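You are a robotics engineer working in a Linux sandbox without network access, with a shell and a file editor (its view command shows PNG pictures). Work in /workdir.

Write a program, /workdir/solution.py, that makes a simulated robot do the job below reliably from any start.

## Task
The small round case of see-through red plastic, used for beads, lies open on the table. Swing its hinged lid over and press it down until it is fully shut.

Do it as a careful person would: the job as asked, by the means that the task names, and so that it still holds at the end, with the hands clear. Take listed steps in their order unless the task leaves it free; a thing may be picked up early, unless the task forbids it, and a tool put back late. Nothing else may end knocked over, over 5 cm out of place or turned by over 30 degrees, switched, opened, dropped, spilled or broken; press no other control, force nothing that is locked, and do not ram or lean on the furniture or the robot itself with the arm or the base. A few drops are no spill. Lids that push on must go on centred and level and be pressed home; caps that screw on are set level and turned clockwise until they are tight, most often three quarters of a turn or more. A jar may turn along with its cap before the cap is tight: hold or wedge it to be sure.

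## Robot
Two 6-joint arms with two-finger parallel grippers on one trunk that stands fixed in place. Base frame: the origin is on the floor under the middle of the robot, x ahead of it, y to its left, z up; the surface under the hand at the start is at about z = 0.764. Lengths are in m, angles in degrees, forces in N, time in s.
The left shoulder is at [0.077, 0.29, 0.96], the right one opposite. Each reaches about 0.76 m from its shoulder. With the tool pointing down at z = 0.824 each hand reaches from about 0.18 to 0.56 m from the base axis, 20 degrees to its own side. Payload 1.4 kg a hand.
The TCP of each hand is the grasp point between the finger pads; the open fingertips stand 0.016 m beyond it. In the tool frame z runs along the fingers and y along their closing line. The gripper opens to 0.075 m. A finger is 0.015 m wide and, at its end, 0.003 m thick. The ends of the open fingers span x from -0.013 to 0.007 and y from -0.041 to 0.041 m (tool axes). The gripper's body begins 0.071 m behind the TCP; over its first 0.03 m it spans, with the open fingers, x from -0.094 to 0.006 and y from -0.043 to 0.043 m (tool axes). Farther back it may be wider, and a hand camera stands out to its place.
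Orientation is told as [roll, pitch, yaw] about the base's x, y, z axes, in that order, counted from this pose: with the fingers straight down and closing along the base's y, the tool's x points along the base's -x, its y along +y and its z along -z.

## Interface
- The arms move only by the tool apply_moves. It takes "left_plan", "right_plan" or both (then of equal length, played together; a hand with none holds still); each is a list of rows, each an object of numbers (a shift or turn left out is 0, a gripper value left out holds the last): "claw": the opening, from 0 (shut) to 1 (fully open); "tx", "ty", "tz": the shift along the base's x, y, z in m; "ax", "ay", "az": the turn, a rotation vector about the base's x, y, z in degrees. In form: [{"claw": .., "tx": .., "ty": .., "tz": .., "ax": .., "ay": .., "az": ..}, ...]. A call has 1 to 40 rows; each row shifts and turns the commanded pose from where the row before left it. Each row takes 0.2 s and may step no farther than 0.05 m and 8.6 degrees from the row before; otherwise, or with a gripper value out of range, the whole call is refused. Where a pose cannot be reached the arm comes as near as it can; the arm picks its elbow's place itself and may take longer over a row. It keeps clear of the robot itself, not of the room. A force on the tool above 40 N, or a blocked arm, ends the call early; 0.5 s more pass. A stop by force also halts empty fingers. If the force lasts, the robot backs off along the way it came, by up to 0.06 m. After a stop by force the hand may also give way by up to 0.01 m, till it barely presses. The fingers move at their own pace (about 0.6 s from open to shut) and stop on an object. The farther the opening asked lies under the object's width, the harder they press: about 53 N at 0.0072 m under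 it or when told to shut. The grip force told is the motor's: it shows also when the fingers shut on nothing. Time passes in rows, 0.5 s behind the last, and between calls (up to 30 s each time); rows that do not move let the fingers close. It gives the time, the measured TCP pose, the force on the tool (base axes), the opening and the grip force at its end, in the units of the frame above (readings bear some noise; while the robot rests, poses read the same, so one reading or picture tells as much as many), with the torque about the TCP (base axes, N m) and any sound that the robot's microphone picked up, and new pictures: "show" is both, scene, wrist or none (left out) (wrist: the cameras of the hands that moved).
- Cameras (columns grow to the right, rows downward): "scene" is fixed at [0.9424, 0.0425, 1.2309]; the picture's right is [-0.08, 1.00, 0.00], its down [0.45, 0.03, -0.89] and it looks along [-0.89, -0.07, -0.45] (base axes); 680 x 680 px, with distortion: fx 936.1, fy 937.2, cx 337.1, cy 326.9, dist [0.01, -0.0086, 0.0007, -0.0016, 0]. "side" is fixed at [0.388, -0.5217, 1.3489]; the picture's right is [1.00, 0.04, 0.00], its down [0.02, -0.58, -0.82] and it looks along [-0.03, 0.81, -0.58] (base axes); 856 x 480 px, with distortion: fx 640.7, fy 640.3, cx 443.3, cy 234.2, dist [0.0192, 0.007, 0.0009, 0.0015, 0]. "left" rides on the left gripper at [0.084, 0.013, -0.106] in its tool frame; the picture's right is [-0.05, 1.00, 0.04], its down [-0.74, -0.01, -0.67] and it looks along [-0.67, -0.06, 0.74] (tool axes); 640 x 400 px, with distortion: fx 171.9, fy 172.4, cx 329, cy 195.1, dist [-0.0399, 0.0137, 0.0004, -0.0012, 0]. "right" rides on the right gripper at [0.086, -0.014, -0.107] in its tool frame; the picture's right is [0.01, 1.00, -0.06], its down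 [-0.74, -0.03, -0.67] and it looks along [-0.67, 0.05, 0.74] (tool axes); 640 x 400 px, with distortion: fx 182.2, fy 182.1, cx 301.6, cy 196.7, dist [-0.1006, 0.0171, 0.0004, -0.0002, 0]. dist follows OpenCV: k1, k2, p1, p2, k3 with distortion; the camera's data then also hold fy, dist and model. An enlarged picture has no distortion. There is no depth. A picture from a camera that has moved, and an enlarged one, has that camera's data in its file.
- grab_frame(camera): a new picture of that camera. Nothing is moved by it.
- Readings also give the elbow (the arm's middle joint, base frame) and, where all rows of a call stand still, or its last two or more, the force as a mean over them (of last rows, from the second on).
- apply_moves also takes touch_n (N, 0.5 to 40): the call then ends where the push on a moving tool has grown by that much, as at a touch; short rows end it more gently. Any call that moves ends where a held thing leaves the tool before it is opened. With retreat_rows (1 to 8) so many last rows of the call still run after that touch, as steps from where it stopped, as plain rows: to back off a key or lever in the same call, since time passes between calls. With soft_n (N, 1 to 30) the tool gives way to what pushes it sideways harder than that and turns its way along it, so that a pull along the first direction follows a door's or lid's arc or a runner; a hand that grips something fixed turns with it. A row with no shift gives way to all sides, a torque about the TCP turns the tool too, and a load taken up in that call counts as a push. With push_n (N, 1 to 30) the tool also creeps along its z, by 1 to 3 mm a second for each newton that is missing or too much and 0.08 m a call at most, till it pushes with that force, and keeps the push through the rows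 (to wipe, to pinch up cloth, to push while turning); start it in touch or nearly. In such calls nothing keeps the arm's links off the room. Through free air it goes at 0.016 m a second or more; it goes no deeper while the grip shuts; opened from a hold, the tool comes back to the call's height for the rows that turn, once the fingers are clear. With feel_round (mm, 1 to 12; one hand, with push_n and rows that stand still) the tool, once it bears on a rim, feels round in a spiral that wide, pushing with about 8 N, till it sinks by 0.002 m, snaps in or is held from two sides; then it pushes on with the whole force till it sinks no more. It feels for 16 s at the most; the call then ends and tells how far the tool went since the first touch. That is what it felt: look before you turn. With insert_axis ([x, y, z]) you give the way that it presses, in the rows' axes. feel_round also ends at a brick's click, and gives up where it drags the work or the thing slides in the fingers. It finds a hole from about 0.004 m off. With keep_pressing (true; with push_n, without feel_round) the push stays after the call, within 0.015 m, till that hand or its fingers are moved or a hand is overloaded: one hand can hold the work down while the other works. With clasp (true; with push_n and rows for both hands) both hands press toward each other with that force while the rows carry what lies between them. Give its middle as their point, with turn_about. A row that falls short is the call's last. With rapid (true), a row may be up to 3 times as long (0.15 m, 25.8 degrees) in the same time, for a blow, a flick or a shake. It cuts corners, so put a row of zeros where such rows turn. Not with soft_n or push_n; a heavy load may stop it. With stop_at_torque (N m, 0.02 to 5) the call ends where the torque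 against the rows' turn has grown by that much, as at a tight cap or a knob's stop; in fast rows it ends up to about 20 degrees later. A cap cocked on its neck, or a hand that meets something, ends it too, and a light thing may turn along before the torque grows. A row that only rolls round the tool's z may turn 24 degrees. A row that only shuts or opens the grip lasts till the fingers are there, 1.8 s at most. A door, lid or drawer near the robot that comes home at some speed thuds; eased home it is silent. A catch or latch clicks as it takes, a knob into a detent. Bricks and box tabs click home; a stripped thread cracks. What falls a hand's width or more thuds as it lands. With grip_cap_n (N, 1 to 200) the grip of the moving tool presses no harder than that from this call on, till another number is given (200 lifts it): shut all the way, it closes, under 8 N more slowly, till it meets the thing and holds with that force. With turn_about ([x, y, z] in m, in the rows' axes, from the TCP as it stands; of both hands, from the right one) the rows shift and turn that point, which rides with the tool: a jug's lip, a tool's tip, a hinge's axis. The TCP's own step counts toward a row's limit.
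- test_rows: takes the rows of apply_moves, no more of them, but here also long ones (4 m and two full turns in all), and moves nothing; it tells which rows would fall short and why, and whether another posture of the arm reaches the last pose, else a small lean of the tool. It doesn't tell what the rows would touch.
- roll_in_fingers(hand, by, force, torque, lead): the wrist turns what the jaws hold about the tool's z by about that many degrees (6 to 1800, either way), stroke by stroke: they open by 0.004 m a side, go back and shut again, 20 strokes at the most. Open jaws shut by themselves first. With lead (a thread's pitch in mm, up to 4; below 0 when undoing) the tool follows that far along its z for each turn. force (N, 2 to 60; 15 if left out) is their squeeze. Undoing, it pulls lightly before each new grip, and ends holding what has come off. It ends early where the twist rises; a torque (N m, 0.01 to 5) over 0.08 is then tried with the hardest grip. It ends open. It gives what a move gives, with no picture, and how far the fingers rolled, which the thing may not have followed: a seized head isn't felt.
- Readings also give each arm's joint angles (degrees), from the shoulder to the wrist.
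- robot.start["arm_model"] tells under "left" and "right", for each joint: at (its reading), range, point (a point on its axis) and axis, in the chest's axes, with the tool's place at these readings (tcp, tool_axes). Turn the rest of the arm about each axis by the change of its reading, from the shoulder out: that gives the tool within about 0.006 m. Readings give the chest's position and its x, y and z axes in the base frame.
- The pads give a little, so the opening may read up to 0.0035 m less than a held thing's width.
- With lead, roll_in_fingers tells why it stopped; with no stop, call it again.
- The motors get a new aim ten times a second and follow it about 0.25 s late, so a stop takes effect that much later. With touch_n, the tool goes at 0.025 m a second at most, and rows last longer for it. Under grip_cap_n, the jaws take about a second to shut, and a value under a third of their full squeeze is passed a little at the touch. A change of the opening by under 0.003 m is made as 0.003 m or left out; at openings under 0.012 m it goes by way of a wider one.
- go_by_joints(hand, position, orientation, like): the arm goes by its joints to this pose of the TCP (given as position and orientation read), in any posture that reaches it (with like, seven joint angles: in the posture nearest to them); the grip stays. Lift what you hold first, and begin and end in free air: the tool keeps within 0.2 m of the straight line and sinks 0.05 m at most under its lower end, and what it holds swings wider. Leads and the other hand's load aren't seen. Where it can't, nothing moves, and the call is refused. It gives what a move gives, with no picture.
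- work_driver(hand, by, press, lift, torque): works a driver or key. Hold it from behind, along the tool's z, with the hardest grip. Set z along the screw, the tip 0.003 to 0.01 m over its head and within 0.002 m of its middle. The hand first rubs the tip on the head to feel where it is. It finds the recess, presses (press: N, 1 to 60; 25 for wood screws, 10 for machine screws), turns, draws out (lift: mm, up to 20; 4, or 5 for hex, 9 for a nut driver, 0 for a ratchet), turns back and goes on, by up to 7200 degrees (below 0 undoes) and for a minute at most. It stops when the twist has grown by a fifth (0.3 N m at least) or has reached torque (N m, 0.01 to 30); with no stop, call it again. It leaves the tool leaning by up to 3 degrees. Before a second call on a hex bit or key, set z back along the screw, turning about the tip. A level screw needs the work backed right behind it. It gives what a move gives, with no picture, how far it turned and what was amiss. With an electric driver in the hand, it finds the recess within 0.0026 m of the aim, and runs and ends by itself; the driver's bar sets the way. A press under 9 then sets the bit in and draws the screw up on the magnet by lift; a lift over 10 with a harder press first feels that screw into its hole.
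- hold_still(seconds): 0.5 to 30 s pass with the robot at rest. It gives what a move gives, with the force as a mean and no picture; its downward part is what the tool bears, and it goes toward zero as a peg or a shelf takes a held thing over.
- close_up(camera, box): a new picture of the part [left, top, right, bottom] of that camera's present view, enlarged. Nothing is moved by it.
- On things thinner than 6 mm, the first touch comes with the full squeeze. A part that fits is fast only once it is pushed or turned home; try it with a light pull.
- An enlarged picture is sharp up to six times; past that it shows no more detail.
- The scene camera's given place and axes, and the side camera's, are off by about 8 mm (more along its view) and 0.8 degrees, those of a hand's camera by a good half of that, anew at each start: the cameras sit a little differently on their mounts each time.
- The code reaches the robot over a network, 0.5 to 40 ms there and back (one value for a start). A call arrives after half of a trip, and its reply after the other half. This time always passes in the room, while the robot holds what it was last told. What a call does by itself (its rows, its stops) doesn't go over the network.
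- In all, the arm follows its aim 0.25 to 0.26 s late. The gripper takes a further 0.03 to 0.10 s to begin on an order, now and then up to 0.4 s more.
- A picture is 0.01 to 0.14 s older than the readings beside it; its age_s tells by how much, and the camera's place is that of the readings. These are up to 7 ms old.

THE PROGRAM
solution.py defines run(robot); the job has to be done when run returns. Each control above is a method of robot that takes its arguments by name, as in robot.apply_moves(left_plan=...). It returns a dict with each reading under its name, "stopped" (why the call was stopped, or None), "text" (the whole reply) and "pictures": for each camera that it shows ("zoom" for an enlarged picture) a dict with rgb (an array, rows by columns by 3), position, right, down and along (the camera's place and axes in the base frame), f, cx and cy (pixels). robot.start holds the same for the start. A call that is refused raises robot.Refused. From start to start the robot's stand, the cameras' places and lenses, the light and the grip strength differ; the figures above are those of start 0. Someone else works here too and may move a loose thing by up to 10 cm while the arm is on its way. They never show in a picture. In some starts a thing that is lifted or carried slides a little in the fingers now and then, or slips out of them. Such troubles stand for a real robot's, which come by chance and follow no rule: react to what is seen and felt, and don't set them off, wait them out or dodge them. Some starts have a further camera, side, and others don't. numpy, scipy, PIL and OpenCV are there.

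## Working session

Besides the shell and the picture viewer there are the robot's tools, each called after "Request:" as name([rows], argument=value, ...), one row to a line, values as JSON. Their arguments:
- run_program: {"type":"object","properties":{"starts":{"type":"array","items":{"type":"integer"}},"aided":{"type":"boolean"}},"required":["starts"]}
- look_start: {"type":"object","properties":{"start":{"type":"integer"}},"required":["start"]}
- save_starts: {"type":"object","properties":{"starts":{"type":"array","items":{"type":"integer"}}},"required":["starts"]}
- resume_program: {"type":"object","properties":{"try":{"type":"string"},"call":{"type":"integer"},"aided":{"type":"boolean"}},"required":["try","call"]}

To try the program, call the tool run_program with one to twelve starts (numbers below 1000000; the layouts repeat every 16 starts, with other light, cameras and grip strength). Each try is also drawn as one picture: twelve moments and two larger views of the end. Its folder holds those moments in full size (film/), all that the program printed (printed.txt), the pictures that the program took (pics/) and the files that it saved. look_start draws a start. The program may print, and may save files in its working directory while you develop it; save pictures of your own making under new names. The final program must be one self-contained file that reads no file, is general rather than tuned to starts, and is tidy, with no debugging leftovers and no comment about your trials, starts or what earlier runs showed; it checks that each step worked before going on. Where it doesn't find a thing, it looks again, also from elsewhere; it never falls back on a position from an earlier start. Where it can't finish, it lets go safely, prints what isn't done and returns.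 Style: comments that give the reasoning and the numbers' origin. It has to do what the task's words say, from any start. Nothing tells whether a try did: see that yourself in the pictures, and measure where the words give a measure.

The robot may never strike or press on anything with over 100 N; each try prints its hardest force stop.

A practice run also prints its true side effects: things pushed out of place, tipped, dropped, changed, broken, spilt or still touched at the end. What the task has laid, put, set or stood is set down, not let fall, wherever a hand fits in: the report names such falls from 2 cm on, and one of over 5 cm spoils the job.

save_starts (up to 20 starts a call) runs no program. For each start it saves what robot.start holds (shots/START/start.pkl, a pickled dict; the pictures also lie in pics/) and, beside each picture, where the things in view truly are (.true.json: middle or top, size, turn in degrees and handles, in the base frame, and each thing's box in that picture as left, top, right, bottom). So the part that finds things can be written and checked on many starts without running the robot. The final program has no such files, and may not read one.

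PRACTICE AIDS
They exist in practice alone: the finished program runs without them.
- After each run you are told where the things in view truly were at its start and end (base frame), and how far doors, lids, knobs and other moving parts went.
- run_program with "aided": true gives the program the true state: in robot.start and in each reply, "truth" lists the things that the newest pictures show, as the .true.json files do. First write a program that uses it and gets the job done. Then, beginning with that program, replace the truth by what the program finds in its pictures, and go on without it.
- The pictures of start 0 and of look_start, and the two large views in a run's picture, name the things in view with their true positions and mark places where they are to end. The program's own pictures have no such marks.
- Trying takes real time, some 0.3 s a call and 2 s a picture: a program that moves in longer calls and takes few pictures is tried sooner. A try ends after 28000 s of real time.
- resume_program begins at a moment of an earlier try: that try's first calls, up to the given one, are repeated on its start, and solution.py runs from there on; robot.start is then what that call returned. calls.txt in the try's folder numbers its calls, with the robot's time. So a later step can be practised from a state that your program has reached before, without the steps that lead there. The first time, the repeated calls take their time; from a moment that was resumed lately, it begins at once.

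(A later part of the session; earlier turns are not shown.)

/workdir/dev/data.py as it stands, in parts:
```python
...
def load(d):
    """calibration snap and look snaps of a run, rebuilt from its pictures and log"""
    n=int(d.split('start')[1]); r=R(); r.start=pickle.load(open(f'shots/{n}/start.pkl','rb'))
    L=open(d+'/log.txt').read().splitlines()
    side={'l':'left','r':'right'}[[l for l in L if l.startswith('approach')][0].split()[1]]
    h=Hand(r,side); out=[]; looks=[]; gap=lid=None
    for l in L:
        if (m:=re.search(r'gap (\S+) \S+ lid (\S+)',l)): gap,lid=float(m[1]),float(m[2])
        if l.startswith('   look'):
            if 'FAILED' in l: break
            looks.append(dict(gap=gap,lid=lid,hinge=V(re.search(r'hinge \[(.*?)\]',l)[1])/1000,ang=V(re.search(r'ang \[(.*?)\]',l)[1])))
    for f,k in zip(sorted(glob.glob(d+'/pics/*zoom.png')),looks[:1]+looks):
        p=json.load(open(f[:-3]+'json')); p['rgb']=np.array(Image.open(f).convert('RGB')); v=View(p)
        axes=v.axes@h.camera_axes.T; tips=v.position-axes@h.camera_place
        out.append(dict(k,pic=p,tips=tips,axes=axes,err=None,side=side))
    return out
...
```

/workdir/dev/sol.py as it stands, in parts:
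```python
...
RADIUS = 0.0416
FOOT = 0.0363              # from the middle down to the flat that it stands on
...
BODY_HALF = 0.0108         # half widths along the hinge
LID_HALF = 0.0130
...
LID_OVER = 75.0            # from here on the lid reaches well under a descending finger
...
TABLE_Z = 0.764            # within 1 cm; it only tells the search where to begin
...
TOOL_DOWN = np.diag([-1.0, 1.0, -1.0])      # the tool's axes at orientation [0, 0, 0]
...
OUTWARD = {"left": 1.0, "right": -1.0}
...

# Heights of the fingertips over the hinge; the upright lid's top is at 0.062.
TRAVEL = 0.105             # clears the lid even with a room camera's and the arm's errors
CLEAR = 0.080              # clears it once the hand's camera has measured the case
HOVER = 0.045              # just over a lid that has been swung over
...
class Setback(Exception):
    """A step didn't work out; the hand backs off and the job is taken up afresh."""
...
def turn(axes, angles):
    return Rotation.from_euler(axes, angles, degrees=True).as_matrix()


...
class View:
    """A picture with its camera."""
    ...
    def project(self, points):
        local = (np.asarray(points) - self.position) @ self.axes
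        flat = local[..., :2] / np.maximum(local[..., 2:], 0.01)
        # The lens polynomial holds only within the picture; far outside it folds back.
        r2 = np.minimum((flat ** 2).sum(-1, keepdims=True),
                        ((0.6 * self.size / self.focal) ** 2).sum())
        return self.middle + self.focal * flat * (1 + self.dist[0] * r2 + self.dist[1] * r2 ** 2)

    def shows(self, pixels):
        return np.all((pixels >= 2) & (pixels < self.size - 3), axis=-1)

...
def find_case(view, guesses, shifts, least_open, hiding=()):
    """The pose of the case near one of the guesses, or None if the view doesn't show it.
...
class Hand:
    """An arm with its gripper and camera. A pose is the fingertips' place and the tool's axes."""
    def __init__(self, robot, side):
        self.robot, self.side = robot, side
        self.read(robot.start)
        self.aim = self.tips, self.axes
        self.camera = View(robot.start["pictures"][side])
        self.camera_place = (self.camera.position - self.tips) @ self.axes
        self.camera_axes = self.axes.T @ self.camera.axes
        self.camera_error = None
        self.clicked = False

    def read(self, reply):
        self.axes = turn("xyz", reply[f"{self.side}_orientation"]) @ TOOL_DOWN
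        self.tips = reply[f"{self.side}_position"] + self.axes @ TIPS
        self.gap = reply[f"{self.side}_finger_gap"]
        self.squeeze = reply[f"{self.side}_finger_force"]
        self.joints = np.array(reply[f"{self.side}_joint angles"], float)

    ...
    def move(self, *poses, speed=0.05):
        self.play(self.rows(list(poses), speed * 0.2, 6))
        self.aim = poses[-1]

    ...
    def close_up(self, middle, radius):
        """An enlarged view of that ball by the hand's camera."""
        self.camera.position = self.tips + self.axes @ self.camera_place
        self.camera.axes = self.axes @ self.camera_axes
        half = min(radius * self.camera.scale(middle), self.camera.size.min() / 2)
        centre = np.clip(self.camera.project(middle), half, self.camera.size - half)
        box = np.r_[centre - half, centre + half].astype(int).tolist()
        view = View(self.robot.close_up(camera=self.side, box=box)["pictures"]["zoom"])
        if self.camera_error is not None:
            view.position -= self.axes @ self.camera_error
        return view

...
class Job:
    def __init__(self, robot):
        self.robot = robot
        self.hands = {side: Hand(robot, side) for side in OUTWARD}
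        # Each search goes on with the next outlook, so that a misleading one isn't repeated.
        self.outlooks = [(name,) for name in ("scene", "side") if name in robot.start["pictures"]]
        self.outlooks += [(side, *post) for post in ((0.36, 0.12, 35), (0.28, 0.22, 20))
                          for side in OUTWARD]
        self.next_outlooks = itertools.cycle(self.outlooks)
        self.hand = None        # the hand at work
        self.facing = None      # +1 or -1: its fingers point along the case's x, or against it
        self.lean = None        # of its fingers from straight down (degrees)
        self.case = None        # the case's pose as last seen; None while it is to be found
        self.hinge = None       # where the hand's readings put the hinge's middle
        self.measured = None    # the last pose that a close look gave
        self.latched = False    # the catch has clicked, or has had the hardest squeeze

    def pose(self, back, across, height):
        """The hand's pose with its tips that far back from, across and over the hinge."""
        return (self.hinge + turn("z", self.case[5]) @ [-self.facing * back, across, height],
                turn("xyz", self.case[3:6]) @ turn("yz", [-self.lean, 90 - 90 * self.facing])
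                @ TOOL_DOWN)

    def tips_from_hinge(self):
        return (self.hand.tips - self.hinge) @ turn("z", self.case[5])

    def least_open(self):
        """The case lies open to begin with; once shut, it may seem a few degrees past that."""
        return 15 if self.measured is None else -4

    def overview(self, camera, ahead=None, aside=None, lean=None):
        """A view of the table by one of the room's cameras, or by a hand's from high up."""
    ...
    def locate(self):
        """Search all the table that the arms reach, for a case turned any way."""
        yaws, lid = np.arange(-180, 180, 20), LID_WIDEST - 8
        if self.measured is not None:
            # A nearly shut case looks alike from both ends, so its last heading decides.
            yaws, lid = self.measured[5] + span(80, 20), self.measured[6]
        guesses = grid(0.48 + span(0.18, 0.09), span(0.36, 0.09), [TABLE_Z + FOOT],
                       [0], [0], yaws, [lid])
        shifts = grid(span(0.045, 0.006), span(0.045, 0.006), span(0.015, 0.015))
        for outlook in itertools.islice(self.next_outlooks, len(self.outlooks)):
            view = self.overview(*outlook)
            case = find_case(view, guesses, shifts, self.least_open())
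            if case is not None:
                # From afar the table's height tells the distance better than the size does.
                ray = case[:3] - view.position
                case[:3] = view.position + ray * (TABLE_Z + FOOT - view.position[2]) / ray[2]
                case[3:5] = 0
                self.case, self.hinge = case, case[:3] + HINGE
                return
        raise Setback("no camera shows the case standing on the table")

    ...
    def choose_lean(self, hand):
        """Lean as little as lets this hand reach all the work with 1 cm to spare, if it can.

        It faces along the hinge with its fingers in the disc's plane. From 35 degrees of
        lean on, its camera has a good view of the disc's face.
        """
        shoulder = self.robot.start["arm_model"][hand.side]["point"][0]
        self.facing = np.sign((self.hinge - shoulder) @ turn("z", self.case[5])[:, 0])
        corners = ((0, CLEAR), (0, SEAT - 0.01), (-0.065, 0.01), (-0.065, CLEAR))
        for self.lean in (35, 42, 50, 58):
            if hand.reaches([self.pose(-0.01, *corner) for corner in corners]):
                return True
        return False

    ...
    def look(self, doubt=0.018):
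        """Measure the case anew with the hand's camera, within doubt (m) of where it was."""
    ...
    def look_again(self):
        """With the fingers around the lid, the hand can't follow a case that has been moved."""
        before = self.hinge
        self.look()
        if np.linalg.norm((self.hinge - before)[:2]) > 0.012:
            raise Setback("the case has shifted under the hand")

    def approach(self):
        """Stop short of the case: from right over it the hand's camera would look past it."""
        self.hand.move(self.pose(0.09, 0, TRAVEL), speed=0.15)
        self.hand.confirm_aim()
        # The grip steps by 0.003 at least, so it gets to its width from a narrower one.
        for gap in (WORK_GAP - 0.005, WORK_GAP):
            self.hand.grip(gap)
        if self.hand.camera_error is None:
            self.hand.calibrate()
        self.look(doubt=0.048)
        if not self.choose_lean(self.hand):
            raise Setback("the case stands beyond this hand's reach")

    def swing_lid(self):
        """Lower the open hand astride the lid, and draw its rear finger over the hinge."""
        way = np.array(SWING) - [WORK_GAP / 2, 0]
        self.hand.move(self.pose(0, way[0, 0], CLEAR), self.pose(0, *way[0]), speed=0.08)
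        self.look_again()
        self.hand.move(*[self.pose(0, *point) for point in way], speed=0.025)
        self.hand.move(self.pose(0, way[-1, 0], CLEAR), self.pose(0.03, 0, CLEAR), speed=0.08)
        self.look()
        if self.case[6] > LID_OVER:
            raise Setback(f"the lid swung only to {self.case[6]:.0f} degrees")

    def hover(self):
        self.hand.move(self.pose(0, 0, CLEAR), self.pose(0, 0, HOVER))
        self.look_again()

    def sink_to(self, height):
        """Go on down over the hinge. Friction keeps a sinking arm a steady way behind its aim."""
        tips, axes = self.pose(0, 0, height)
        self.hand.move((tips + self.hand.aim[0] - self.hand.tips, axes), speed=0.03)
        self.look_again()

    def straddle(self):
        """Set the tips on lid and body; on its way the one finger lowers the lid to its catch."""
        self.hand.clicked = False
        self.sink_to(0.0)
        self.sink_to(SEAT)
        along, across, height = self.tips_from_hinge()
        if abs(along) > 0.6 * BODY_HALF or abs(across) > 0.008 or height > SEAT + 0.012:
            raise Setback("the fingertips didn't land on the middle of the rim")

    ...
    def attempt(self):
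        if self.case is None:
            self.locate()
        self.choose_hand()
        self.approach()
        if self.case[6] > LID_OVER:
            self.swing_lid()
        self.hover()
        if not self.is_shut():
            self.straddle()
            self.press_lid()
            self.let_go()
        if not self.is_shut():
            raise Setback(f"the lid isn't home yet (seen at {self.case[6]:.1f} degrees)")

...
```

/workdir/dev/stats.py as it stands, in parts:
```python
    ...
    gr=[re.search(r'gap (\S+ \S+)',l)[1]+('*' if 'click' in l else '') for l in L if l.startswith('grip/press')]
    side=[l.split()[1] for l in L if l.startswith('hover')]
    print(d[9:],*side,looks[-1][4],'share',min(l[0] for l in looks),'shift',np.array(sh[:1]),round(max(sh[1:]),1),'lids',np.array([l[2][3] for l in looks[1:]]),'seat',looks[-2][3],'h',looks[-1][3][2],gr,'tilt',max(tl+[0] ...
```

```bash
cd /workdir && for d in runs/015*; do echo == $d; grep -E 'LOCATE|FAKE|look|CAL|overview|GBJ' $d/log.txt | sed 's/piv.*//; s/lag.*//; s/  */ /g' | cut -c1-170; done
```

```text
== runs/015_start40
clear_way/overview r 1.3 [ 287.9 -279.2 1010.1] F [6.1 0.2 2.6] gap 0.0749 0.0 lid 130.0 
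overview/locate l 3.0 [355.1 119.6 989.4] F [ 2.8 -1.9 1.3] gap 0.0749 0.1 lid 130.0 
 LOCATE [0.93, 0.92, 0.77, 0.46, 0.5, 0.56, 0.92, 0.9, 0.62, 0.62, 0.48, 0.49]
 LOCATED [486. -37.7 841.9] [ 0. 0. -7.2 130.1]
 FAKE shift [-25.6 86.3 0. ]
GBJ 8.6 [364.3 63.7 962.2] [-0.1 0.2 0. 0. -0.1 0. -0.1] None
 CAL [0.56, 0.37, 0.7, 0.56, 0.7, 0.94, 1.0, 1.0, 1.0, 0.65, 0.73, 0.72, 0.67] [-1.6 1.3 4. ]
 look FAILED [0.3 0.4 0.4 0.4 0.3 0.4]
clear_way/overview l 16.4 [ 283.2 280.4 1009.2] F [-4.9 -0.9 -3.4] gap 0.0731 0.1 lid 130.0 
overview/locate r 18.2 [ 353.8 -118.9 995.1] F [ 0.6 -0.8 2.1] gap 0.0749 0.0 lid 130.0 
 LOCATE [0.95, 0.95, 0.95, 0.95, 0.95, 0.95, 0.48, 0.95, 0.95, 0.47, 0.42, 0.57]
 LOCATED [449.4 -39.9 841.9] [ 0. 0. -7.9 130.1]
GBJ 23.5 [355.4 -26.9 965.1] [ 0.1 -0.1 0. 0. 0. -0.1 0.1] None
 CAL [0.43, 0.44, 0.5, 0.8, 0.87, 0.95, 0.93, 0.94, 0.76, 0.74, 0.54, 0.61, 0.59] [-3.1 -2.1 -1.1]
 look 0.95 lean 35 hinge [468.9 -40.4 836.2] ang [ 0.2 3.5 -8.4 130.1] tips [-108.9 -3.2 112.9] 
 look 0.96 lean 35 hinge [466.4 -33.2 833.7] ang [ 0.4 3.4 -8.8 129.7] tips [ 4.5 -10.7 64.2] 
 look 0.97 lean 35 hinge [464.8 -35.5 834.7] ang [ 1.1 3.4 -8.5 56.6] tips [-29.2 2. 82.2] 
 look 0.98 lean 35 hinge [465.8 -34.7 833.9] ang [ 1. 3.5 -8.8 56.7] tips [-0.8 0.6 52.9] 
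 look 0.93 lean 35 hinge [465.1 -34.4 833.7] ang [ 1.3 3.4 -8.7 20.1] tips [ 1.2 0.3 -0.1] 
 look 0.97 lean 35 hinge [464.4 -33.8 833.9] ang [ 1. 3.3 -8.4 4.4] tips [ 2.5 -0.6 -14.9] 
clear_way/overview r 48.3 [ 284.2 -280.8 1007.7] F [ 1.6 1.1 -1.8] gap 0.0731 0.1 lid 4.3 
overview/locate l 49.6 [279. 221.4 991.5] F [ 2. -0.6 3. ] gap 0.0731 0.1 lid 4.3 
 LOCATE [0.91, 0.92, 0.9, 0.9, 0.91, 0.6, 0.56, 0.54, 0.57, 0.54, 0.59, 0.57]
 LOCATED [473.1 -25.9 841.9] [ 0. 0. -8.5 5.8]
GBJ 55.7 [378.1 -13.4 965.1] [ 0.3 0.1 0. -0.2 0. 0.1 0.4] None
 look 0.93 lean 35 hinge [467.5 -39.5 835.6] ang [ 0.5 3.3 -8.7 4.9] tips [-86.8 13.8 113.1] 
 look 0.95 lean 35 hinge [466.2 -33.4 833.5] ang [ 0.3 3.4 -8.9 4.8] tips [ 2.9 -4.3 54.2] 
 look 0.93 lean 35 hinge [463.5 -31.6 834. ] ang [ 0.7 3.3 -8.4 4.6] tips [ 4.7 -2.7 0.2] 
 look 0.93 lean 35 hinge [463.2 -31.7 834.2] ang [ 1. 3.5 -8.1 4.2] tips [ 2.2 -2.1 -17.6] 
 look 0.91 lean 35 hinge [463.4 -32.7 835.2] ang [ 0.1 2.9 -7.8 0.1] tips [ 0.1 -4.3 2. ] 
== runs/015_start41
clear_way/overview r 2.0 [ 286.5 -278.7 1006.2] F [2.7 2.3 1.3] gap 0.075 0.1 lid 130.0 
overview/locate l 3.7 [356.2 121.1 990.4] F [ 3.8 -3.3 2.3] gap 0.075 0.1 lid 130.0 
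 LOCATE [0.89, 0.89, 0.89, 0.9, 0.9, 0.91, 0.91, 0.9, 0.9, 0.9, 0.44, 0.79]
 LOCATED [504.1 37. 841.9] [ 0. 0. -3. 129.9]
 FAKE shift [ -6.5 -89.8 0. ]
GBJ 12.0 [401.5 -49.5 963.3] [ 0. 0.2 0. -0.3 0. 0. 0.1] None
 CAL [0.47, 0.54, 0.62, 0.66, 0.74, 0.71, 0.54, 0.57, 0.98, 0.98, 0.98, 0.67, 0.73] [-3.7 1. 6.5]
 look FAILED [0.3 0.3 0.5 0.4 0.3 0.3]
overview/locate r 19.1 [ 350.7 -121.4 988.5] F [-2. 0.7 -1.3] gap 0.0731 0.1 lid 130.0 
 LOCATE [0.89, 0.92, 0.9, 0.57, 0.57, 0.92, 0.54, 0.92, 0.54, 0.57, 0.57, 0.9]
 LOCATED [493.9 20.9 841.9] [ 0. 0. -2.2 131.6]
GBJ 27.4 [396.3 28.3 962.5] [0. 0. 0. 0. 0. 0. 0.] None
 CAL [0.39, 0.44, 0.57, 0.93, 0.93, 0.96, 0.98, 0.98, 0.65, 0.67, 0.67, 0.71, 0.67] [-2.4 -0.2 -4.6]
 look 0.93 lean 35 hinge [507.8 41. 845.9] ang [ 0.3 1.6 -2.2 129.7] tips [-103.7 -17.8 101.4] 
 look 0.97 lean 35 hinge [506.8 45.2 844.8] ang [ 0.1 1.3 -2.1 129.6] tips [ 2.9 -11.2 63.5] 
 look 0.98 lean 35 hinge [506.9 42.5 845.7] ang [ 1. 1.3 -1.8 57.7] tips [-30.2 1.3 73.9] 
 look 0.98 lean 35 hinge [506.4 44.1 844.5] ang [ 1. 1.3 -1.9 57.7] tips [ 0.8 -4.3 54.1] 
 look 0.91 lean 35 hinge [505.3 44.2 844.6] ang [ 1.2 1.5 -1.5 18.6] tips [ 1. -0. -1.3] 
 look 0.93 lean 35 hinge [504.6 43.1 844.4] ang [ 0.9 1.6 -1.6 4.4] tips [ 1.2 -0.7 -16.2] 
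overview/locate l 52.4 [281.8 217.7 994. ] F [ 2.9 -1.8 3.2] gap 0.0731 0.1 lid 4.2 
 LOCATE [0.87, 0.87, 0.86, 0.62, 0.65, 0.65, 0.85, 0.53, 0.85, 0.87, 0.62, 0.86]
 LOCATED [495.5 34.4 841.9] [ 0. 0. -5.2 6.4]
GBJ 56.7 [397.3 45.2 962.3] [-0.3 0.5 0. 0. -0.5 0. 0. ] None
 look 0.86 lean 35 hinge [507.2 41.1 845.9] ang [ 0.3 1.6 -3.3 4.6] tips [-104.4 -3.3 101.1] 
 look 0.95 lean 35 hinge [506.5 45.9 844.1] ang [ 0.1 1.5 -3.7 5.1] tips [ 2.6 -5.2 54.4] 
 look 0.88 lean 35 hinge [505.1 44.9 844.6] ang [ 0.7 1.8 -3.1 4.5] tips [ 1.7 -1.4 1. ] 
 look 0.93 lean 35 hinge [504.8 44.8 844.6] ang [ 0.8 1.4 -2.8 4.3] tips [ 1.8 -0.9 -16.7] 
 look 0.87 lean 35 hinge [503.8 43.1 846.2] ang [ 1.4 1.4 -2.7 -0.5] tips [-1.1 2.4 -3.1] 
== runs/015_start42
clear_way/overview r 1.4 [ 286.3 -280.6 1010.5] F [5.5 1.4 2.8] gap 0.0749 0.0 lid 125.0 
overview/locate l 3.1 [356. 119.2 989.3] F [ 3.3 -1.8 2.9] gap 0.0749 0.0 lid 125.0 
 LOCATE [0.87, 0.9, 0.5, 0.89, 0.9, 0.5, 0.89, 0.9, 0.52, 0.67, 0.61, 0.44]
 LOCATED [465.6 -32.2 841.9] [ 0. 0. -2. 124.7]
 FAKE shift [-75.3 49.3 0. ]
GBJ 8.7 [294.4 20.9 963.7] [-0.1 0. 0. 0. -0.1 0. 0. ] None
 CAL [0.65, 0.47, 0.94, 0.95, 0.98, 1.0, 1.0, 0.73, 0.73, 0.75, 0.65, 0.65, 0.65] [ 1.6 4.6 -5.1]
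 look 0.91 lean 35 hinge [491.2 -40.5 843.7] ang [ 0.4 3.6 -1.7 125.1] tips [-193.5 55.3 103.1] 
 look 0.7 lean 50 hinge [490.6 -45.3 823.9] ang [ 0.8 -3. -3.5 126.2] tips [-0.6 -4.9 82.3] 
 look 0.88 lean 50 hinge [485. -44.9 837.4] ang [-0.2 3. -2.6 23.4] tips [-24.2 -1.9 60.9] 
 look 0.89 lean 50 hinge [482.7 -45.7 836.9] ang [ 0.3 3.1 0.2 22.3] tips [ 1.3 -0.2 53.5] 
 look 0.9 lean 50 hinge [480.1 -47.7 836.8] ang [ 0.3 2.9 -0.9 21.5] tips [ 4.2 1.3 -0.7] 
 look 0.94 lean 50 hinge [480.4 -48. 836.9] ang [ 0.6 4.2 -0.8 4.6] tips [ 2.7 -0.4 -16. ] 
clear_way/overview l 36.2 [ 282.9 280.4 1010.8] F [-2.4 -1.5 -2.9] gap 0.073 0.1 lid 4.2 
overview/locate r 38.0 [ 355.9 -120.6 992.4] F [-2.6 -4.2 -1.2] gap 0.0749 0.1 lid 4.2 
 LOCATE [0.9, 0.88, 0.88, 0.88, 0.55, 0.88, 0.63, 0.72, 0.45, 0.62, 0.56, 0.52]
 LOCATED [476.1 -39.1 841.9] [ 0. 0. -6.4 3.4]
GBJ 41.5 [381.6 -28.8 963.4] [ 0.1 -0.1 0. 0. 0. 0. 0.1] None
 CAL [0.45, 0.58, 0.49, 0.93, 0.96, 0.98, 0.98, 0.69, 0.72, 0.71, 0.75, 0.72, 0.73] [4.8 0.1 0.4]
 look 0.89 lean 35 hinge [480. -49.5 843.4] ang [ 4.3 1.9 -6.7 4.9] tips [-94.9 9. 104.2] 
 look 0.9 lean 35 hinge [480.5 -42.9 840.6] ang [ 3.1 1.7 -7.3 5.1] tips [ 0.8 -6.1 55. ] 
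 look 0.93 lean 35 hinge [477.5 -41.8 841.2] ang [ 4.3 2.2 -6.3 4.6] tips [ 4.4 -1.1 0.1] 
 look 0.87 lean 35 hinge [477.3 -42.1 841.2] ang [ 5. 2.5 -5.9 4.2] tips [ 2. -2.1 -17.5] 
 look 0.9 lean 35 hinge [476.9 -43.6 842.6] ang [ 2.7 0.9 -4.2 0.1] tips [-0.2 -3.2 -0.6] 
== runs/015_start43
clear_way/overview r 1.8 [ 289.7 -279.3 1008.7] F [ 1.7 2. -0.5] gap 0.075 0.1 lid 116.7 
overview/locate l 3.5 [355.4 121.4 988.3] F [ 6.4 -2.9 2.2] gap 0.075 0.0 lid 116.7 
 LOCATE [0.95, 0.7, 0.7, 0.94, 0.94, 0.55, 0.54, 0.53, 0.53, 0.67, 0.6, 0.95]
 LOCATED [575.4 -54.2 841.9] [ 0. 0. 0.7 118. ]
 FAKE shift [-5.6 89.8 0. ]
GBJ 9.5 [469.6 35.7 962. ] [ 0.3 0.1 0. -0.1 0. 0.2 0. ] None
 CAL [0.44, 0.59, 0.37, 0.59, 0.91, 0.92, 0.93, 0.87, 0.69, 0.64, 0.64, 0.83, 0.67] [2.2 0.7 0.9]
 look FAILED [0.2 0.2 0.2 0.2 0.1 0.3]
clear_way/overview l 18.2 [ 284.9 280.7 1009.7] F [-4.8 0.6 -3.1] gap 0.0731 0.1 lid 116.7 
overview/locate r 20.0 [ 355.3 -119.6 995.1] F [ 0. -0.3 2.7] gap 0.075 0.1 lid 116.7 
 LOCATE [0.92, 0.9, 0.58, 0.42, 0.91, 0.57, 0.51, 0.55, 0.44, 0.47, 0.51, 0.49]
 LOCATED [487.1 -13.2 841.9] [ 0. 0. 0.8 118.4]
GBJ 25.4 [392.8 -13.8 965. ] [ 0.1 -0.1 0. 0. -0.1 0. 0.2] None
 CAL [0.37, 0.45, 0.36, 0.73, 0.86, 0.93, 0.96, 0.98, 1.0, 0.7, 0.53, 0.56, 0.59] [0.1 5.1 3.5]
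 look 0.94 lean 35 hinge [524.7 -3.2 831.5] ang [ -1.4 2.6 0.5 116.8] tips [-126.9 -10. 116.8] 
 look 0.95 lean 35 hinge [525.8 -7.5 830. ] ang [ -1.2 3.1 0.1 116.4] tips [-1. -1.6 65.2] 
 look 0.98 lean 35 hinge [524.5 -6.4 831. ] ang [-0.4 3. 0.6 53.8] tips [-28. -2.2 81.7] 
 look 0.97 lean 35 hinge [525. -8.3 830.7] ang [-0.4 2.9 0.3 54.1] tips [-0.8 4. 50.9] 
 look 0.88 lean 35 hinge [524.1 -7.8 830.2] ang [-0.6 2.8 0.1 26.3] tips [3. 0.5 3.5] 
 look 0.94 lean 35 hinge [523.3 -6.7 830.3] ang [-0.4 2.9 0.5 4.5] tips [ 1.4 -1.2 -16.7] 
clear_way/overview r 51.0 [ 288. -277. 1008.8] F [ 1.1 1.3 -0.7] gap 0.0731 0.1 lid 4.1 
overview/locate l 52.3 [279.5 219.4 990.8] F [4.6 0.4 4.9] gap 0.0731 0.1 lid 4.1 
 LOCATE [0.82, 0.85, 0.81, 0.54, 0.54, 0.83, 0.49, 0.49, 0.83, 0.51, 0.82, 0.44]
 LOCATED [603.9 -56.4 841.9] [0. 0. 3.6 1.6]
GBJ 58.6 [505. -64.3 962.9] [ 0. 0.1 0. -0.1 0. 0.1 0. ] None
 look FAILED [0.5 0.5 0.5]
overview/locate r 66.2 [ 282.6 -217. 990.7] F [2.7 3. 2.8] gap 0.0731 0.0 lid 4.1 
 LOCATE [0.96, 0.58, 0.56, 0.53, 0.93, 0.91, 0.49, 0.55, 0.5, 0.53, 0.58, 0.61]
 LOCATED [480.2 -19.9 841.9] [0. 0. 1.2 5.5]
GBJ 70.3 [383.1 -23.9 963.2] [0. 0. 0. 0. 0. 0. 0.] None
 look 0.93 lean 35 hinge [525.6 -4.1 831.9] ang [-0.9 2.9 0.8 4.2] tips [-136.1 -17.4 115.9] 
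 look 0.97 lean 35 hinge [525.7 -8. 830.2] ang [-0.8 3. 0. 4.8] tips [-0.8 5.4 53.3] 
 look 0.89 lean 35 hinge [524.8 -7.9 830. ] ang [-0.5 3.4 0.4 4.4] tips [2.4 0.8 1.8] 
 look 0.92 lean 35 hinge [524. -7.6 830.5] ang [-0.3 3.1 0.5 4.2] tips [ 1.4 0.3 -15.7] 
 look 0.88 lean 35 hinge [522.6 -8.3 832.1] ang [-0.2 3. 2.8 -0.2] tips [-3.4 -1.7 -3.5] 
```

View /workdir/runs/015_start43/film.png

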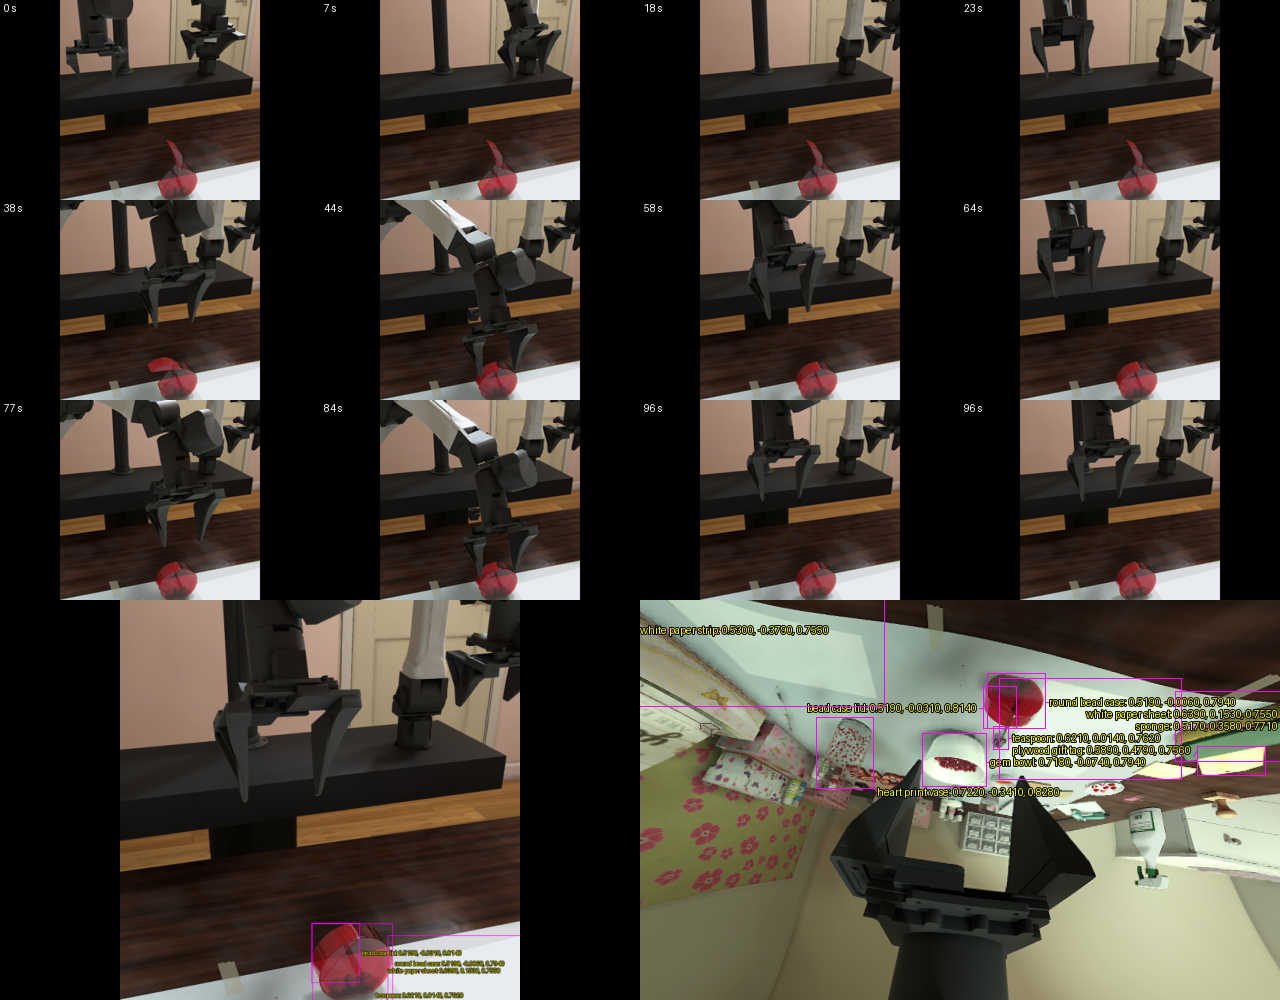

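```bash
cd /workdir && cat dev/overlay.py; python dev/stats.py 008 011 012 | sed 's/  */ /g' | cut -c1-80; python - <<'E'
import json,glob,numpy as np
P=[]
for s in glob.glob('shots/*'):
    t={k['name']:k for f in glob.glob(f'{s}/pics/*.true.json') for k in json.load(open(f))['things']}
    P.append([*t['bead case lid']['pivot'],t['round bead case']['yaw'],t['bead case lid']['now']])
P=np.array(P); print(P.min(0),P.max(0))
E
python dev/overlay.py runs/015_start42 2 3 4 5
```

```text
import sys,pickle; sys.path.insert(0,'dev')
from sol import *; from mont import mont
def hand_of(s):
    h=Hand.__new__(Hand); h.tips,h.axes,h.gap=s['tips'],s['axes'],s['gap']; return h
def draw(s,err=None,case=None,K=2):
    v=View(s['pic']); h=hand_of(s)
    if s['err'] is None and err is not None: v.position=v.position-h.axes@err
    im=cv2.resize((255*(s['pic']['rgb']/255.)**0.7).astype(np.uint8),None,fx=K,fy=K,interpolation=cv2.INTER_CUBIC)
    case=s.get('case') if case is None else case
    for col,ss in (((0,255,0),h.fingers()),((0,255,255),case_solids(case) if case is not None else [])):
        for so in ss:
            cv2.polylines(im,[(cv2.convexHull(((v.project(so)+.5)*K-.5).astype(np.float32))*16).astype(np.int32)],True,col,1,cv2.LINE_AA,4)
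    return im
if __name__=='__main__':
    S=pickle.load(open(sys.argv[1]+'/snaps.pkl','rb'))
    mont([draw(S[int(i)],S[-1]['err']) for i in sys.argv[2:]],'dev/m.png',600,2)
start17 l 50 share 0.88 shift [2.7] 8.3 lids [129.7 61.1 60.7 23.4 5.2 -0.5] sea
start18 r 35 share 0.91 shift [4.4] 2.3 lids [120.6 53.7 53.8 20. 4.2 -0.1] seat
start22 r 35 share 0.95 shift [1.7] 2.4 lids [114.5 50.6 50.7 23.3 4.4 0.2] seat
start25 l 35 share 0.91 shift [7.5] 4.3 lids [129.7 60.2 60.2 22.3 4.5 -0.2] sea
start26 r 35 share 0.93 shift [3.2] 2.7 lids [124.5 58.9 59.2 23.7 4.3 -0.2] sea
start31 r 35 share 0.9 shift [2.2] 2.2 lids [129.3 52.6 52.8 20.1 4.2 0.5] seat 
start17 l 50 share 0.85 shift [1.4] 3.9 lids [130.3 58.9 58.4 5.1 5.3 -0.2 -0.1 
start18 r 35 share 0.87 shift [3.9] 2.5 lids [120.8 55. 55.2 22.8 4.3 -0. 0.3 -0
start25 l 35 share 0.81 shift [6.] 4.5 lids [129.6 58.3 58.3 23.5 4.4 -0.3 -0.1 
start28 r 35 share 0.89 shift [1.8] 2.5 lids [124.4 45.9 45.9 21.1 4.7 0.1 0.2 0
start32 r 35 share 0.83 shift [2.4] 1.8 lids [124.4 52.4 52.4 17. 4.4 0.2] seat 
start33 r 42 share 0.9 shift [2.4] 2.2 lids [129.5 39.5 39.4 -32.6 4.7 -0.3] sea
start34 r 35 share 0.87 shift [3.5] 2.4 lids [120.2 54.9 55.1 21.6 4.4 -0.1] sea
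start35 l 35 share 0.84 shift [6.7] 2.7 lids [117.9 42.1 42.6 15.7 4.5 -0.4] sea
start36 r 35 share 0.92 shift [3.3] 4.0 lids [116.9 65. 65.2 34.7 14.5 0. ] seat
start37 r 35 share 0.9 shift [2.1] 2.1 lids [124.1 52.5 52.8 22.6 4.3 0.3] seat 
start38 r 35 share 0.89 shift [3.5] 2.2 lids [114.7 51.7 51.8 25.2 4.3 0.1] seat
start39 r 35 share 0.86 shift [2.2] 4.8 lids [124.3 47.3 47.4 19.8 4.4 -0.1] sea
[ 4.56e-01 -7.50e-02  8.31e-01 -9.60e+01  1.15e+02] [ 5.43e-01  7.20e-02  8.47e-01 -8.30e+01  1.30e+02]
```

View /workdir/dev/m.png

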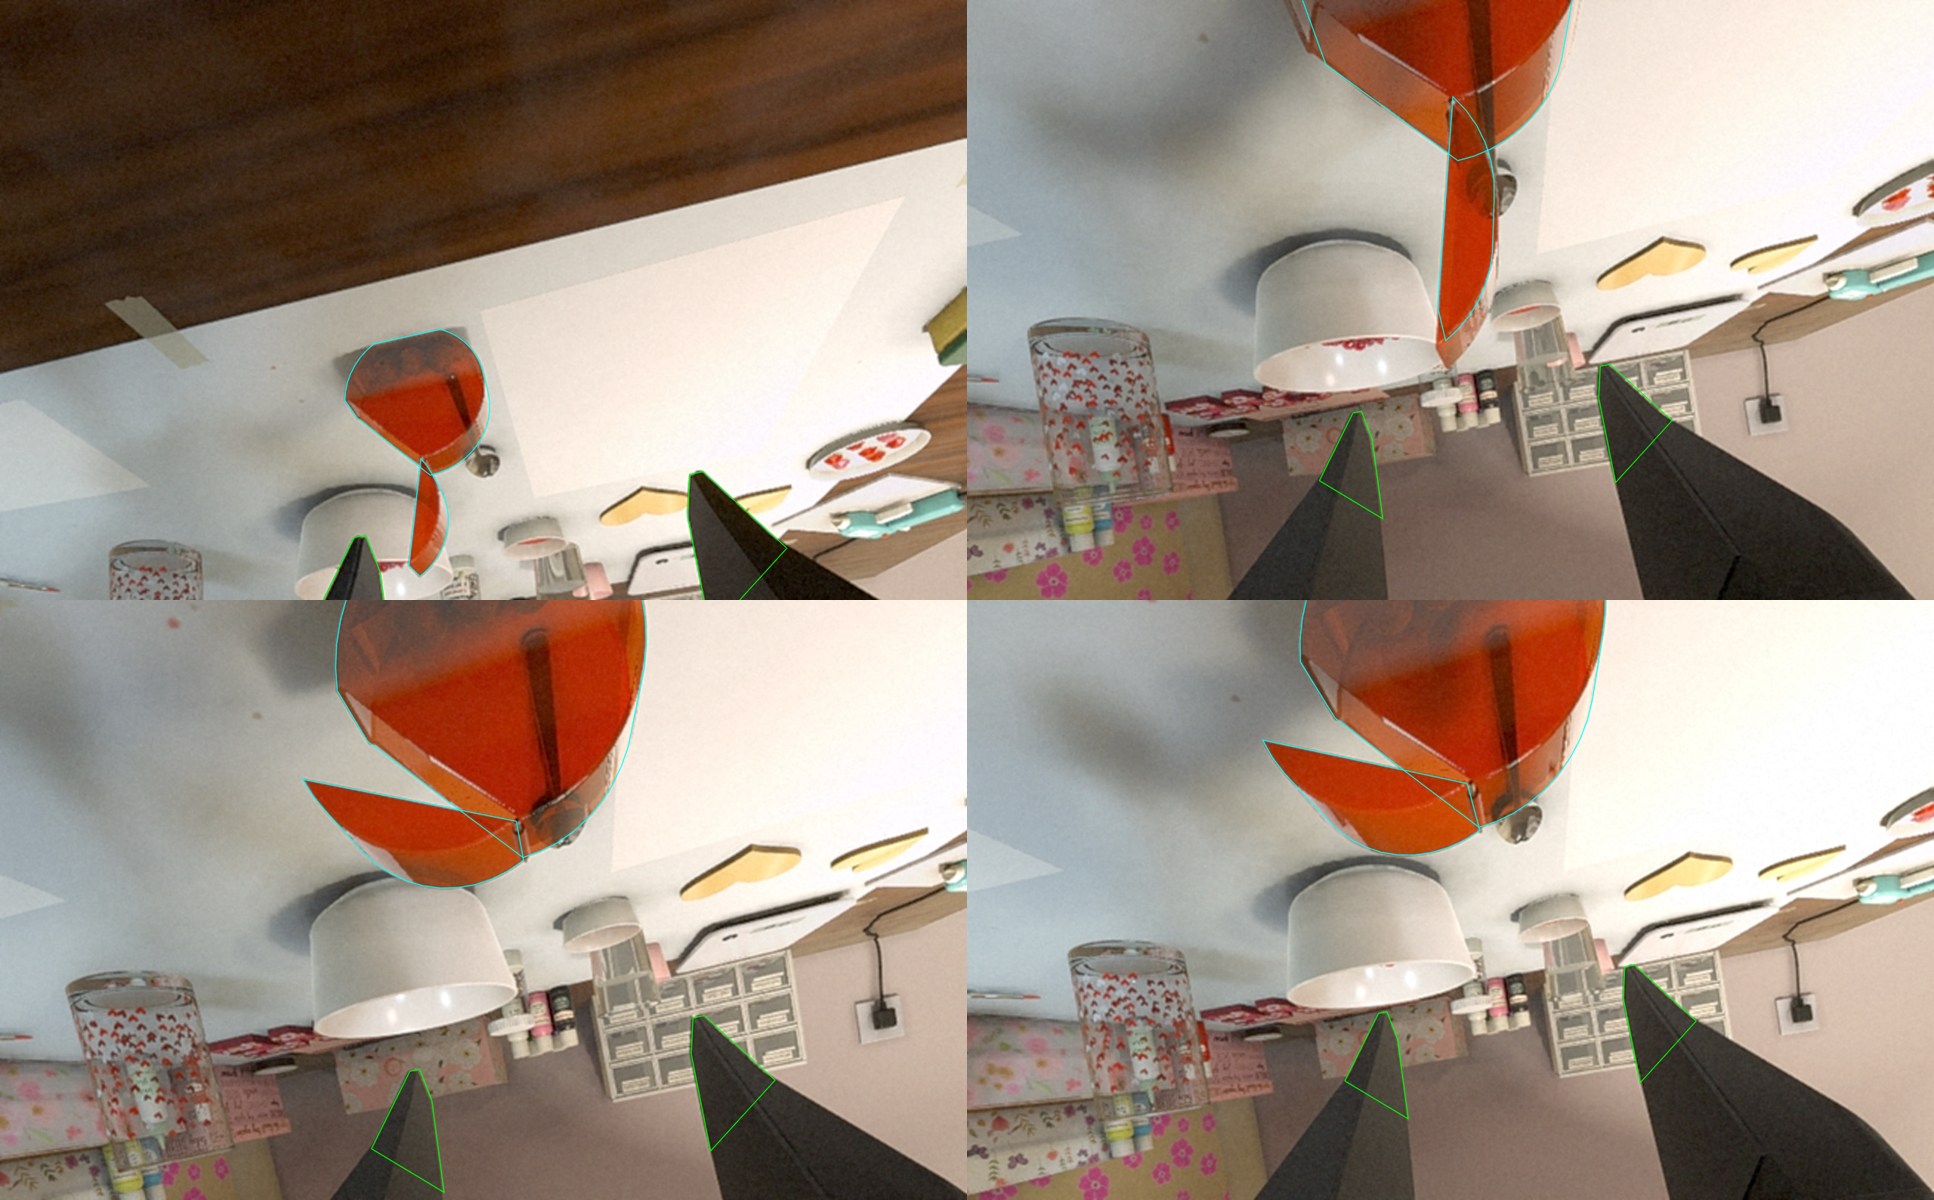

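```bash
cd /workdir && python - <<'E'
s=open('dev/sol.py').read()
def rep(a,b):
    global s
    assert s.count(a)==1,a
    s=s.replace(a,b)
rep('''            view = self.overview(*outlook)
            case = find_case(view, guesses, shifts, self.least_open())
            if case is not None:
                # From afar the table's height tells the distance better than the size does.
                ray = case[:3] - view.position
                case[:3] = view.position + ray * (TABLE_Z + FOOT - view.position[2]) / ray[2]
                case[3:5] = 0
''','''            case = find_case(self.overview(*outlook), guesses, shifts, self.least_open())
            if case is not None:
                # It stands on the table, which tells its height better than a far camera does.
                case[2:5] = TABLE_Z + FOOT, 0, 0
''')
rep('''        for self.lean in (35, 42, 50, 58):''','''        for self.lean in LEANS:''')
rep('''        It faces along the hinge with its fingers in the disc's plane. From 35 degrees of
        lean on, its camera has a good view of the disc's face.
''','''        It faces along the hinge, with its fingertips in the disc's plane.
''')
rep('''# Heights of the fingertips''','''# Leans of the fingers from straight down. From the first on, the hand's camera has a good
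# view of the disc's face; each further one lets the arm reach farther.
LEANS = (35, 42, 50, 58)
# Heights of the fingertips''')
rep('''        self.lean = None        # of its fingers from straight down (degrees)
''','''        self.lean = None        # one of LEANS
''')
rep('''    def tips_from_hinge(self):''','''    def viewpoint(self, back, across, height):
        """That pose, drawn back so that a camera 0.15 m off keeps its view as the hand leans."""
        return self.pose(back + 0.15 * np.radians(self.lean - LEANS[0]), across, height)

    def tips_from_hinge(self):''')
rep('''        if np.linalg.norm((self.hinge - before)[:2]) > 0.012:''','''        if np.linalg.norm(self.hinge - before) > LID_HALF:''')
rep('''self.hand.move(self.pose(0.09, 0, TRAVEL), speed=0.15)''','''self.hand.move(self.viewpoint(0.09, 0, TRAVEL), speed=0.15)''')
rep('''        self.hand.move(self.pose(0, way[0, 0], CLEAR), self.pose(0, *way[0]), speed=0.08)
        self.look_again()
        self.hand.move(*[self.pose(0, *point) for point in way], speed=0.025)
        self.hand.move(self.pose(0, way[-1, 0], CLEAR), self.pose(0.03, 0, CLEAR), speed=0.08)
        self.look()
        if self.case[6] > LID_OVER:
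            raise Setback(f"the lid swung only to {self.case[6]:.0f} degrees")

    def hover(self):
        self.hand.move(self.pose(0, 0, CLEAR), self.pose(0, 0, HOVER))
        self.look_again()
''','''        self.hand.move(self.viewpoint(0, way[0, 0], CLEAR), self.viewpoint(0, *way[0]), speed=0.08)
        self.look_again()
        self.hand.move(*[self.pose(0, *point) for point in way], speed=0.025)
        self.hand.move(self.pose(0, way[-1, 0], CLEAR), speed=0.08)

    def check_swing(self):
        self.hand.move(self.viewpoint(0.03, 0, CLEAR), speed=0.08)
        self.look()
        if self.case[6] > LID_OVER:
            raise Setback(f"the lid swung only to {self.case[6]:.0f} degrees")
''')
rep('''        self.hand.clicked = False
        self.sink_to(0.0)''','''        self.hand.clicked = False
        self.hand.move(self.pose(0, 0, CLEAR), self.pose(0, 0, HOVER))
        self.sink_to(0.0)''')
rep('''        self.hover()
''','''        self.check_swing()
''')
open('dev/sol.py','w').write(s)
E
python - <<'E'
import json,glob,numpy as np,pickle,sys
sys.path.insert(0,'dev'); from data import *
P=[]
for s in glob.glob('shots/*'):
    t={k['name']:k for f in glob.glob(f'{s}/pics/*.true.json') for k in json.load(open(f))['things']}
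    r=R(); r.start=pickle.load(open(s+'/start.pkl','rb')); a=[]
    for side in OUTWARD:
        h=Hand(r,side); al=h.camera_axes[:,2]
        a.append(round(np.degrees(np.arctan2(al[0],al[2])+np.arctan(h.camera.middle[1]/h.camera.focal[1]))))
    P.append((int(s[6:])%16,int(s[6:]),*t['bead case lid']['pivot'][:2],*a))
print(*sorted(P),sep=' ')
E
cat > dev/fake2.py <<'E'


# ---- development only: forced lean
_reaches = Hand.reaches
FORCED = np.random.choice([50, 58])
def reaches(s, poses):
    return np.degrees(np.arccos(-poses[0][1][2, 2])) > FORCED - 6 and _reaches(s, poses)
Hand.reaches = reaches
E
cat dev/sol.py dev/trace.py dev/fake2.py > solution.py
```

```text
(0, 0, 0.488, -0.008, 6, 5) (0, 32, 0.488, -0.008, 16, 7) (1, 1, 0.541, 0.01, 6, 10) (1, 17, 0.541, 0.01, 0, 22) (1, 33, 0.541, 0.01, 10, 10) (2, 2, 0.543, -0.075, 12, 17) (2, 18, 0.543, -0.075, 4, 12) (2, 34, 0.543, -0.075, 16, 5) (3, 3, 0.506, 0.072, 13, 2) (3, 35, 0.506, 0.072, 3, 16) (4, 4, 0.482, -0.023, 4, 9) (4, 36, 0.482, -0.023, 13, 14) (5, 5, 0.517, -0.01, 11, 8) (5, 37, 0.517, -0.01, 12, -1) (6, 6, 0.514, -0.018, 3, 10) (6, 22, 0.514, -0.018, 9, 6) (6, 38, 0.514, -0.018, 6, 4) (7, 7, 0.52, -0.04, 8, 15) (7, 39, 0.52, -0.04, 5, 4) (8, 8, 0.459, -0.027, 1, 5) (9, 9, 0.501, 0.042, 14, 4) (9, 25, 0.501, 0.042, 7, 13) (10, 10, 0.474, -0.048, 4, 8) (10, 26, 0.474, -0.048, 14, 17) (11, 11, 0.52, -0.004, 11, 7) (12, 12, 0.456, -0.044, 13, -2) (12, 28, 0.456, -0.044, 2, 7) (13, 13, 0.474, 0.071, 14, 8) (14, 14, 0.476, -0.026, 4, 3) (15, 15, 0.512, -0.014, 4, 7) (15, 31, 0.512, -0.014, 13, 5)
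```

```bash
cd /workdir && python - <<'E'
s=open('dev/sol.py').read()
def rep(a,b):
    global s
    assert s.count(a)==1,a
    s=s.replace(a,b)
rep('''        self.camera = View(robot.start["pictures"][side])
        self.camera_place = (self.camera.position - self.tips) @ self.axes
        self.camera_axes = self.axes.T @ self.camera.axes
''','''        # The camera rides along, so it is kept in tool axes, counted from the fingertips.
        self.camera = View(robot.start["pictures"][side])
        self.camera.position = (self.camera.position - self.tips) @ self.axes
        self.camera.axes = self.axes.T @ self.camera.axes
''')
rep('''        self.camera.position = self.tips + self.axes @ self.camera_place
        self.camera.axes = self.axes @ self.camera_axes
''','''        middle = (middle - self.tips) @ self.axes
''')
rep('''    def viewpoint(self, back, across, height):
        """That pose, drawn back so that a camera 0.15 m off keeps its view as the hand leans."""
        return self.pose(back + 0.15 * np.radians(self.lean - LEANS[0]), across, height)
''','''    def viewpoint(self, spare, across, height):
        """A pose so far back that the hand's camera shows the case's foot, with that to spare."""
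        camera, axes = self.hand.camera, turn("y", -self.lean) @ TOOL_DOWN
        for back in np.linspace(0, 2 * RADIUS, 9):
            foot = [back - BODY_HALF, 0, -height - RADIUS - FOOT] @ axes
            if camera.shows(camera.project(foot)):
                break
        return self.pose(back + spare, across, height)
''')
rep('self.viewpoint(0.09, 0, TRAVEL)','self.viewpoint(0.06, 0, TRAVEL)')
rep('self.viewpoint(0.03, 0, CLEAR)','self.viewpoint(0.02, 0, CLEAR)')
rep('''"""Stop short of the case: from right over it the hand's camera would look past it."""''','''"""Stop short of the case, and measure it within twice a far camera's worst error."""''')
open('dev/sol.py','w').write(s)
E
sed -i 's/h.camera_axes/h.camera.axes/; s/h.camera_place/h.camera.position/' dev/data.py
sed -i "s/startswith('hover')/startswith('check_swing')/" dev/stats.py
cat dev/sol.py dev/trace.py dev/fake2.py > solution.py
```

```text
(no output)
```

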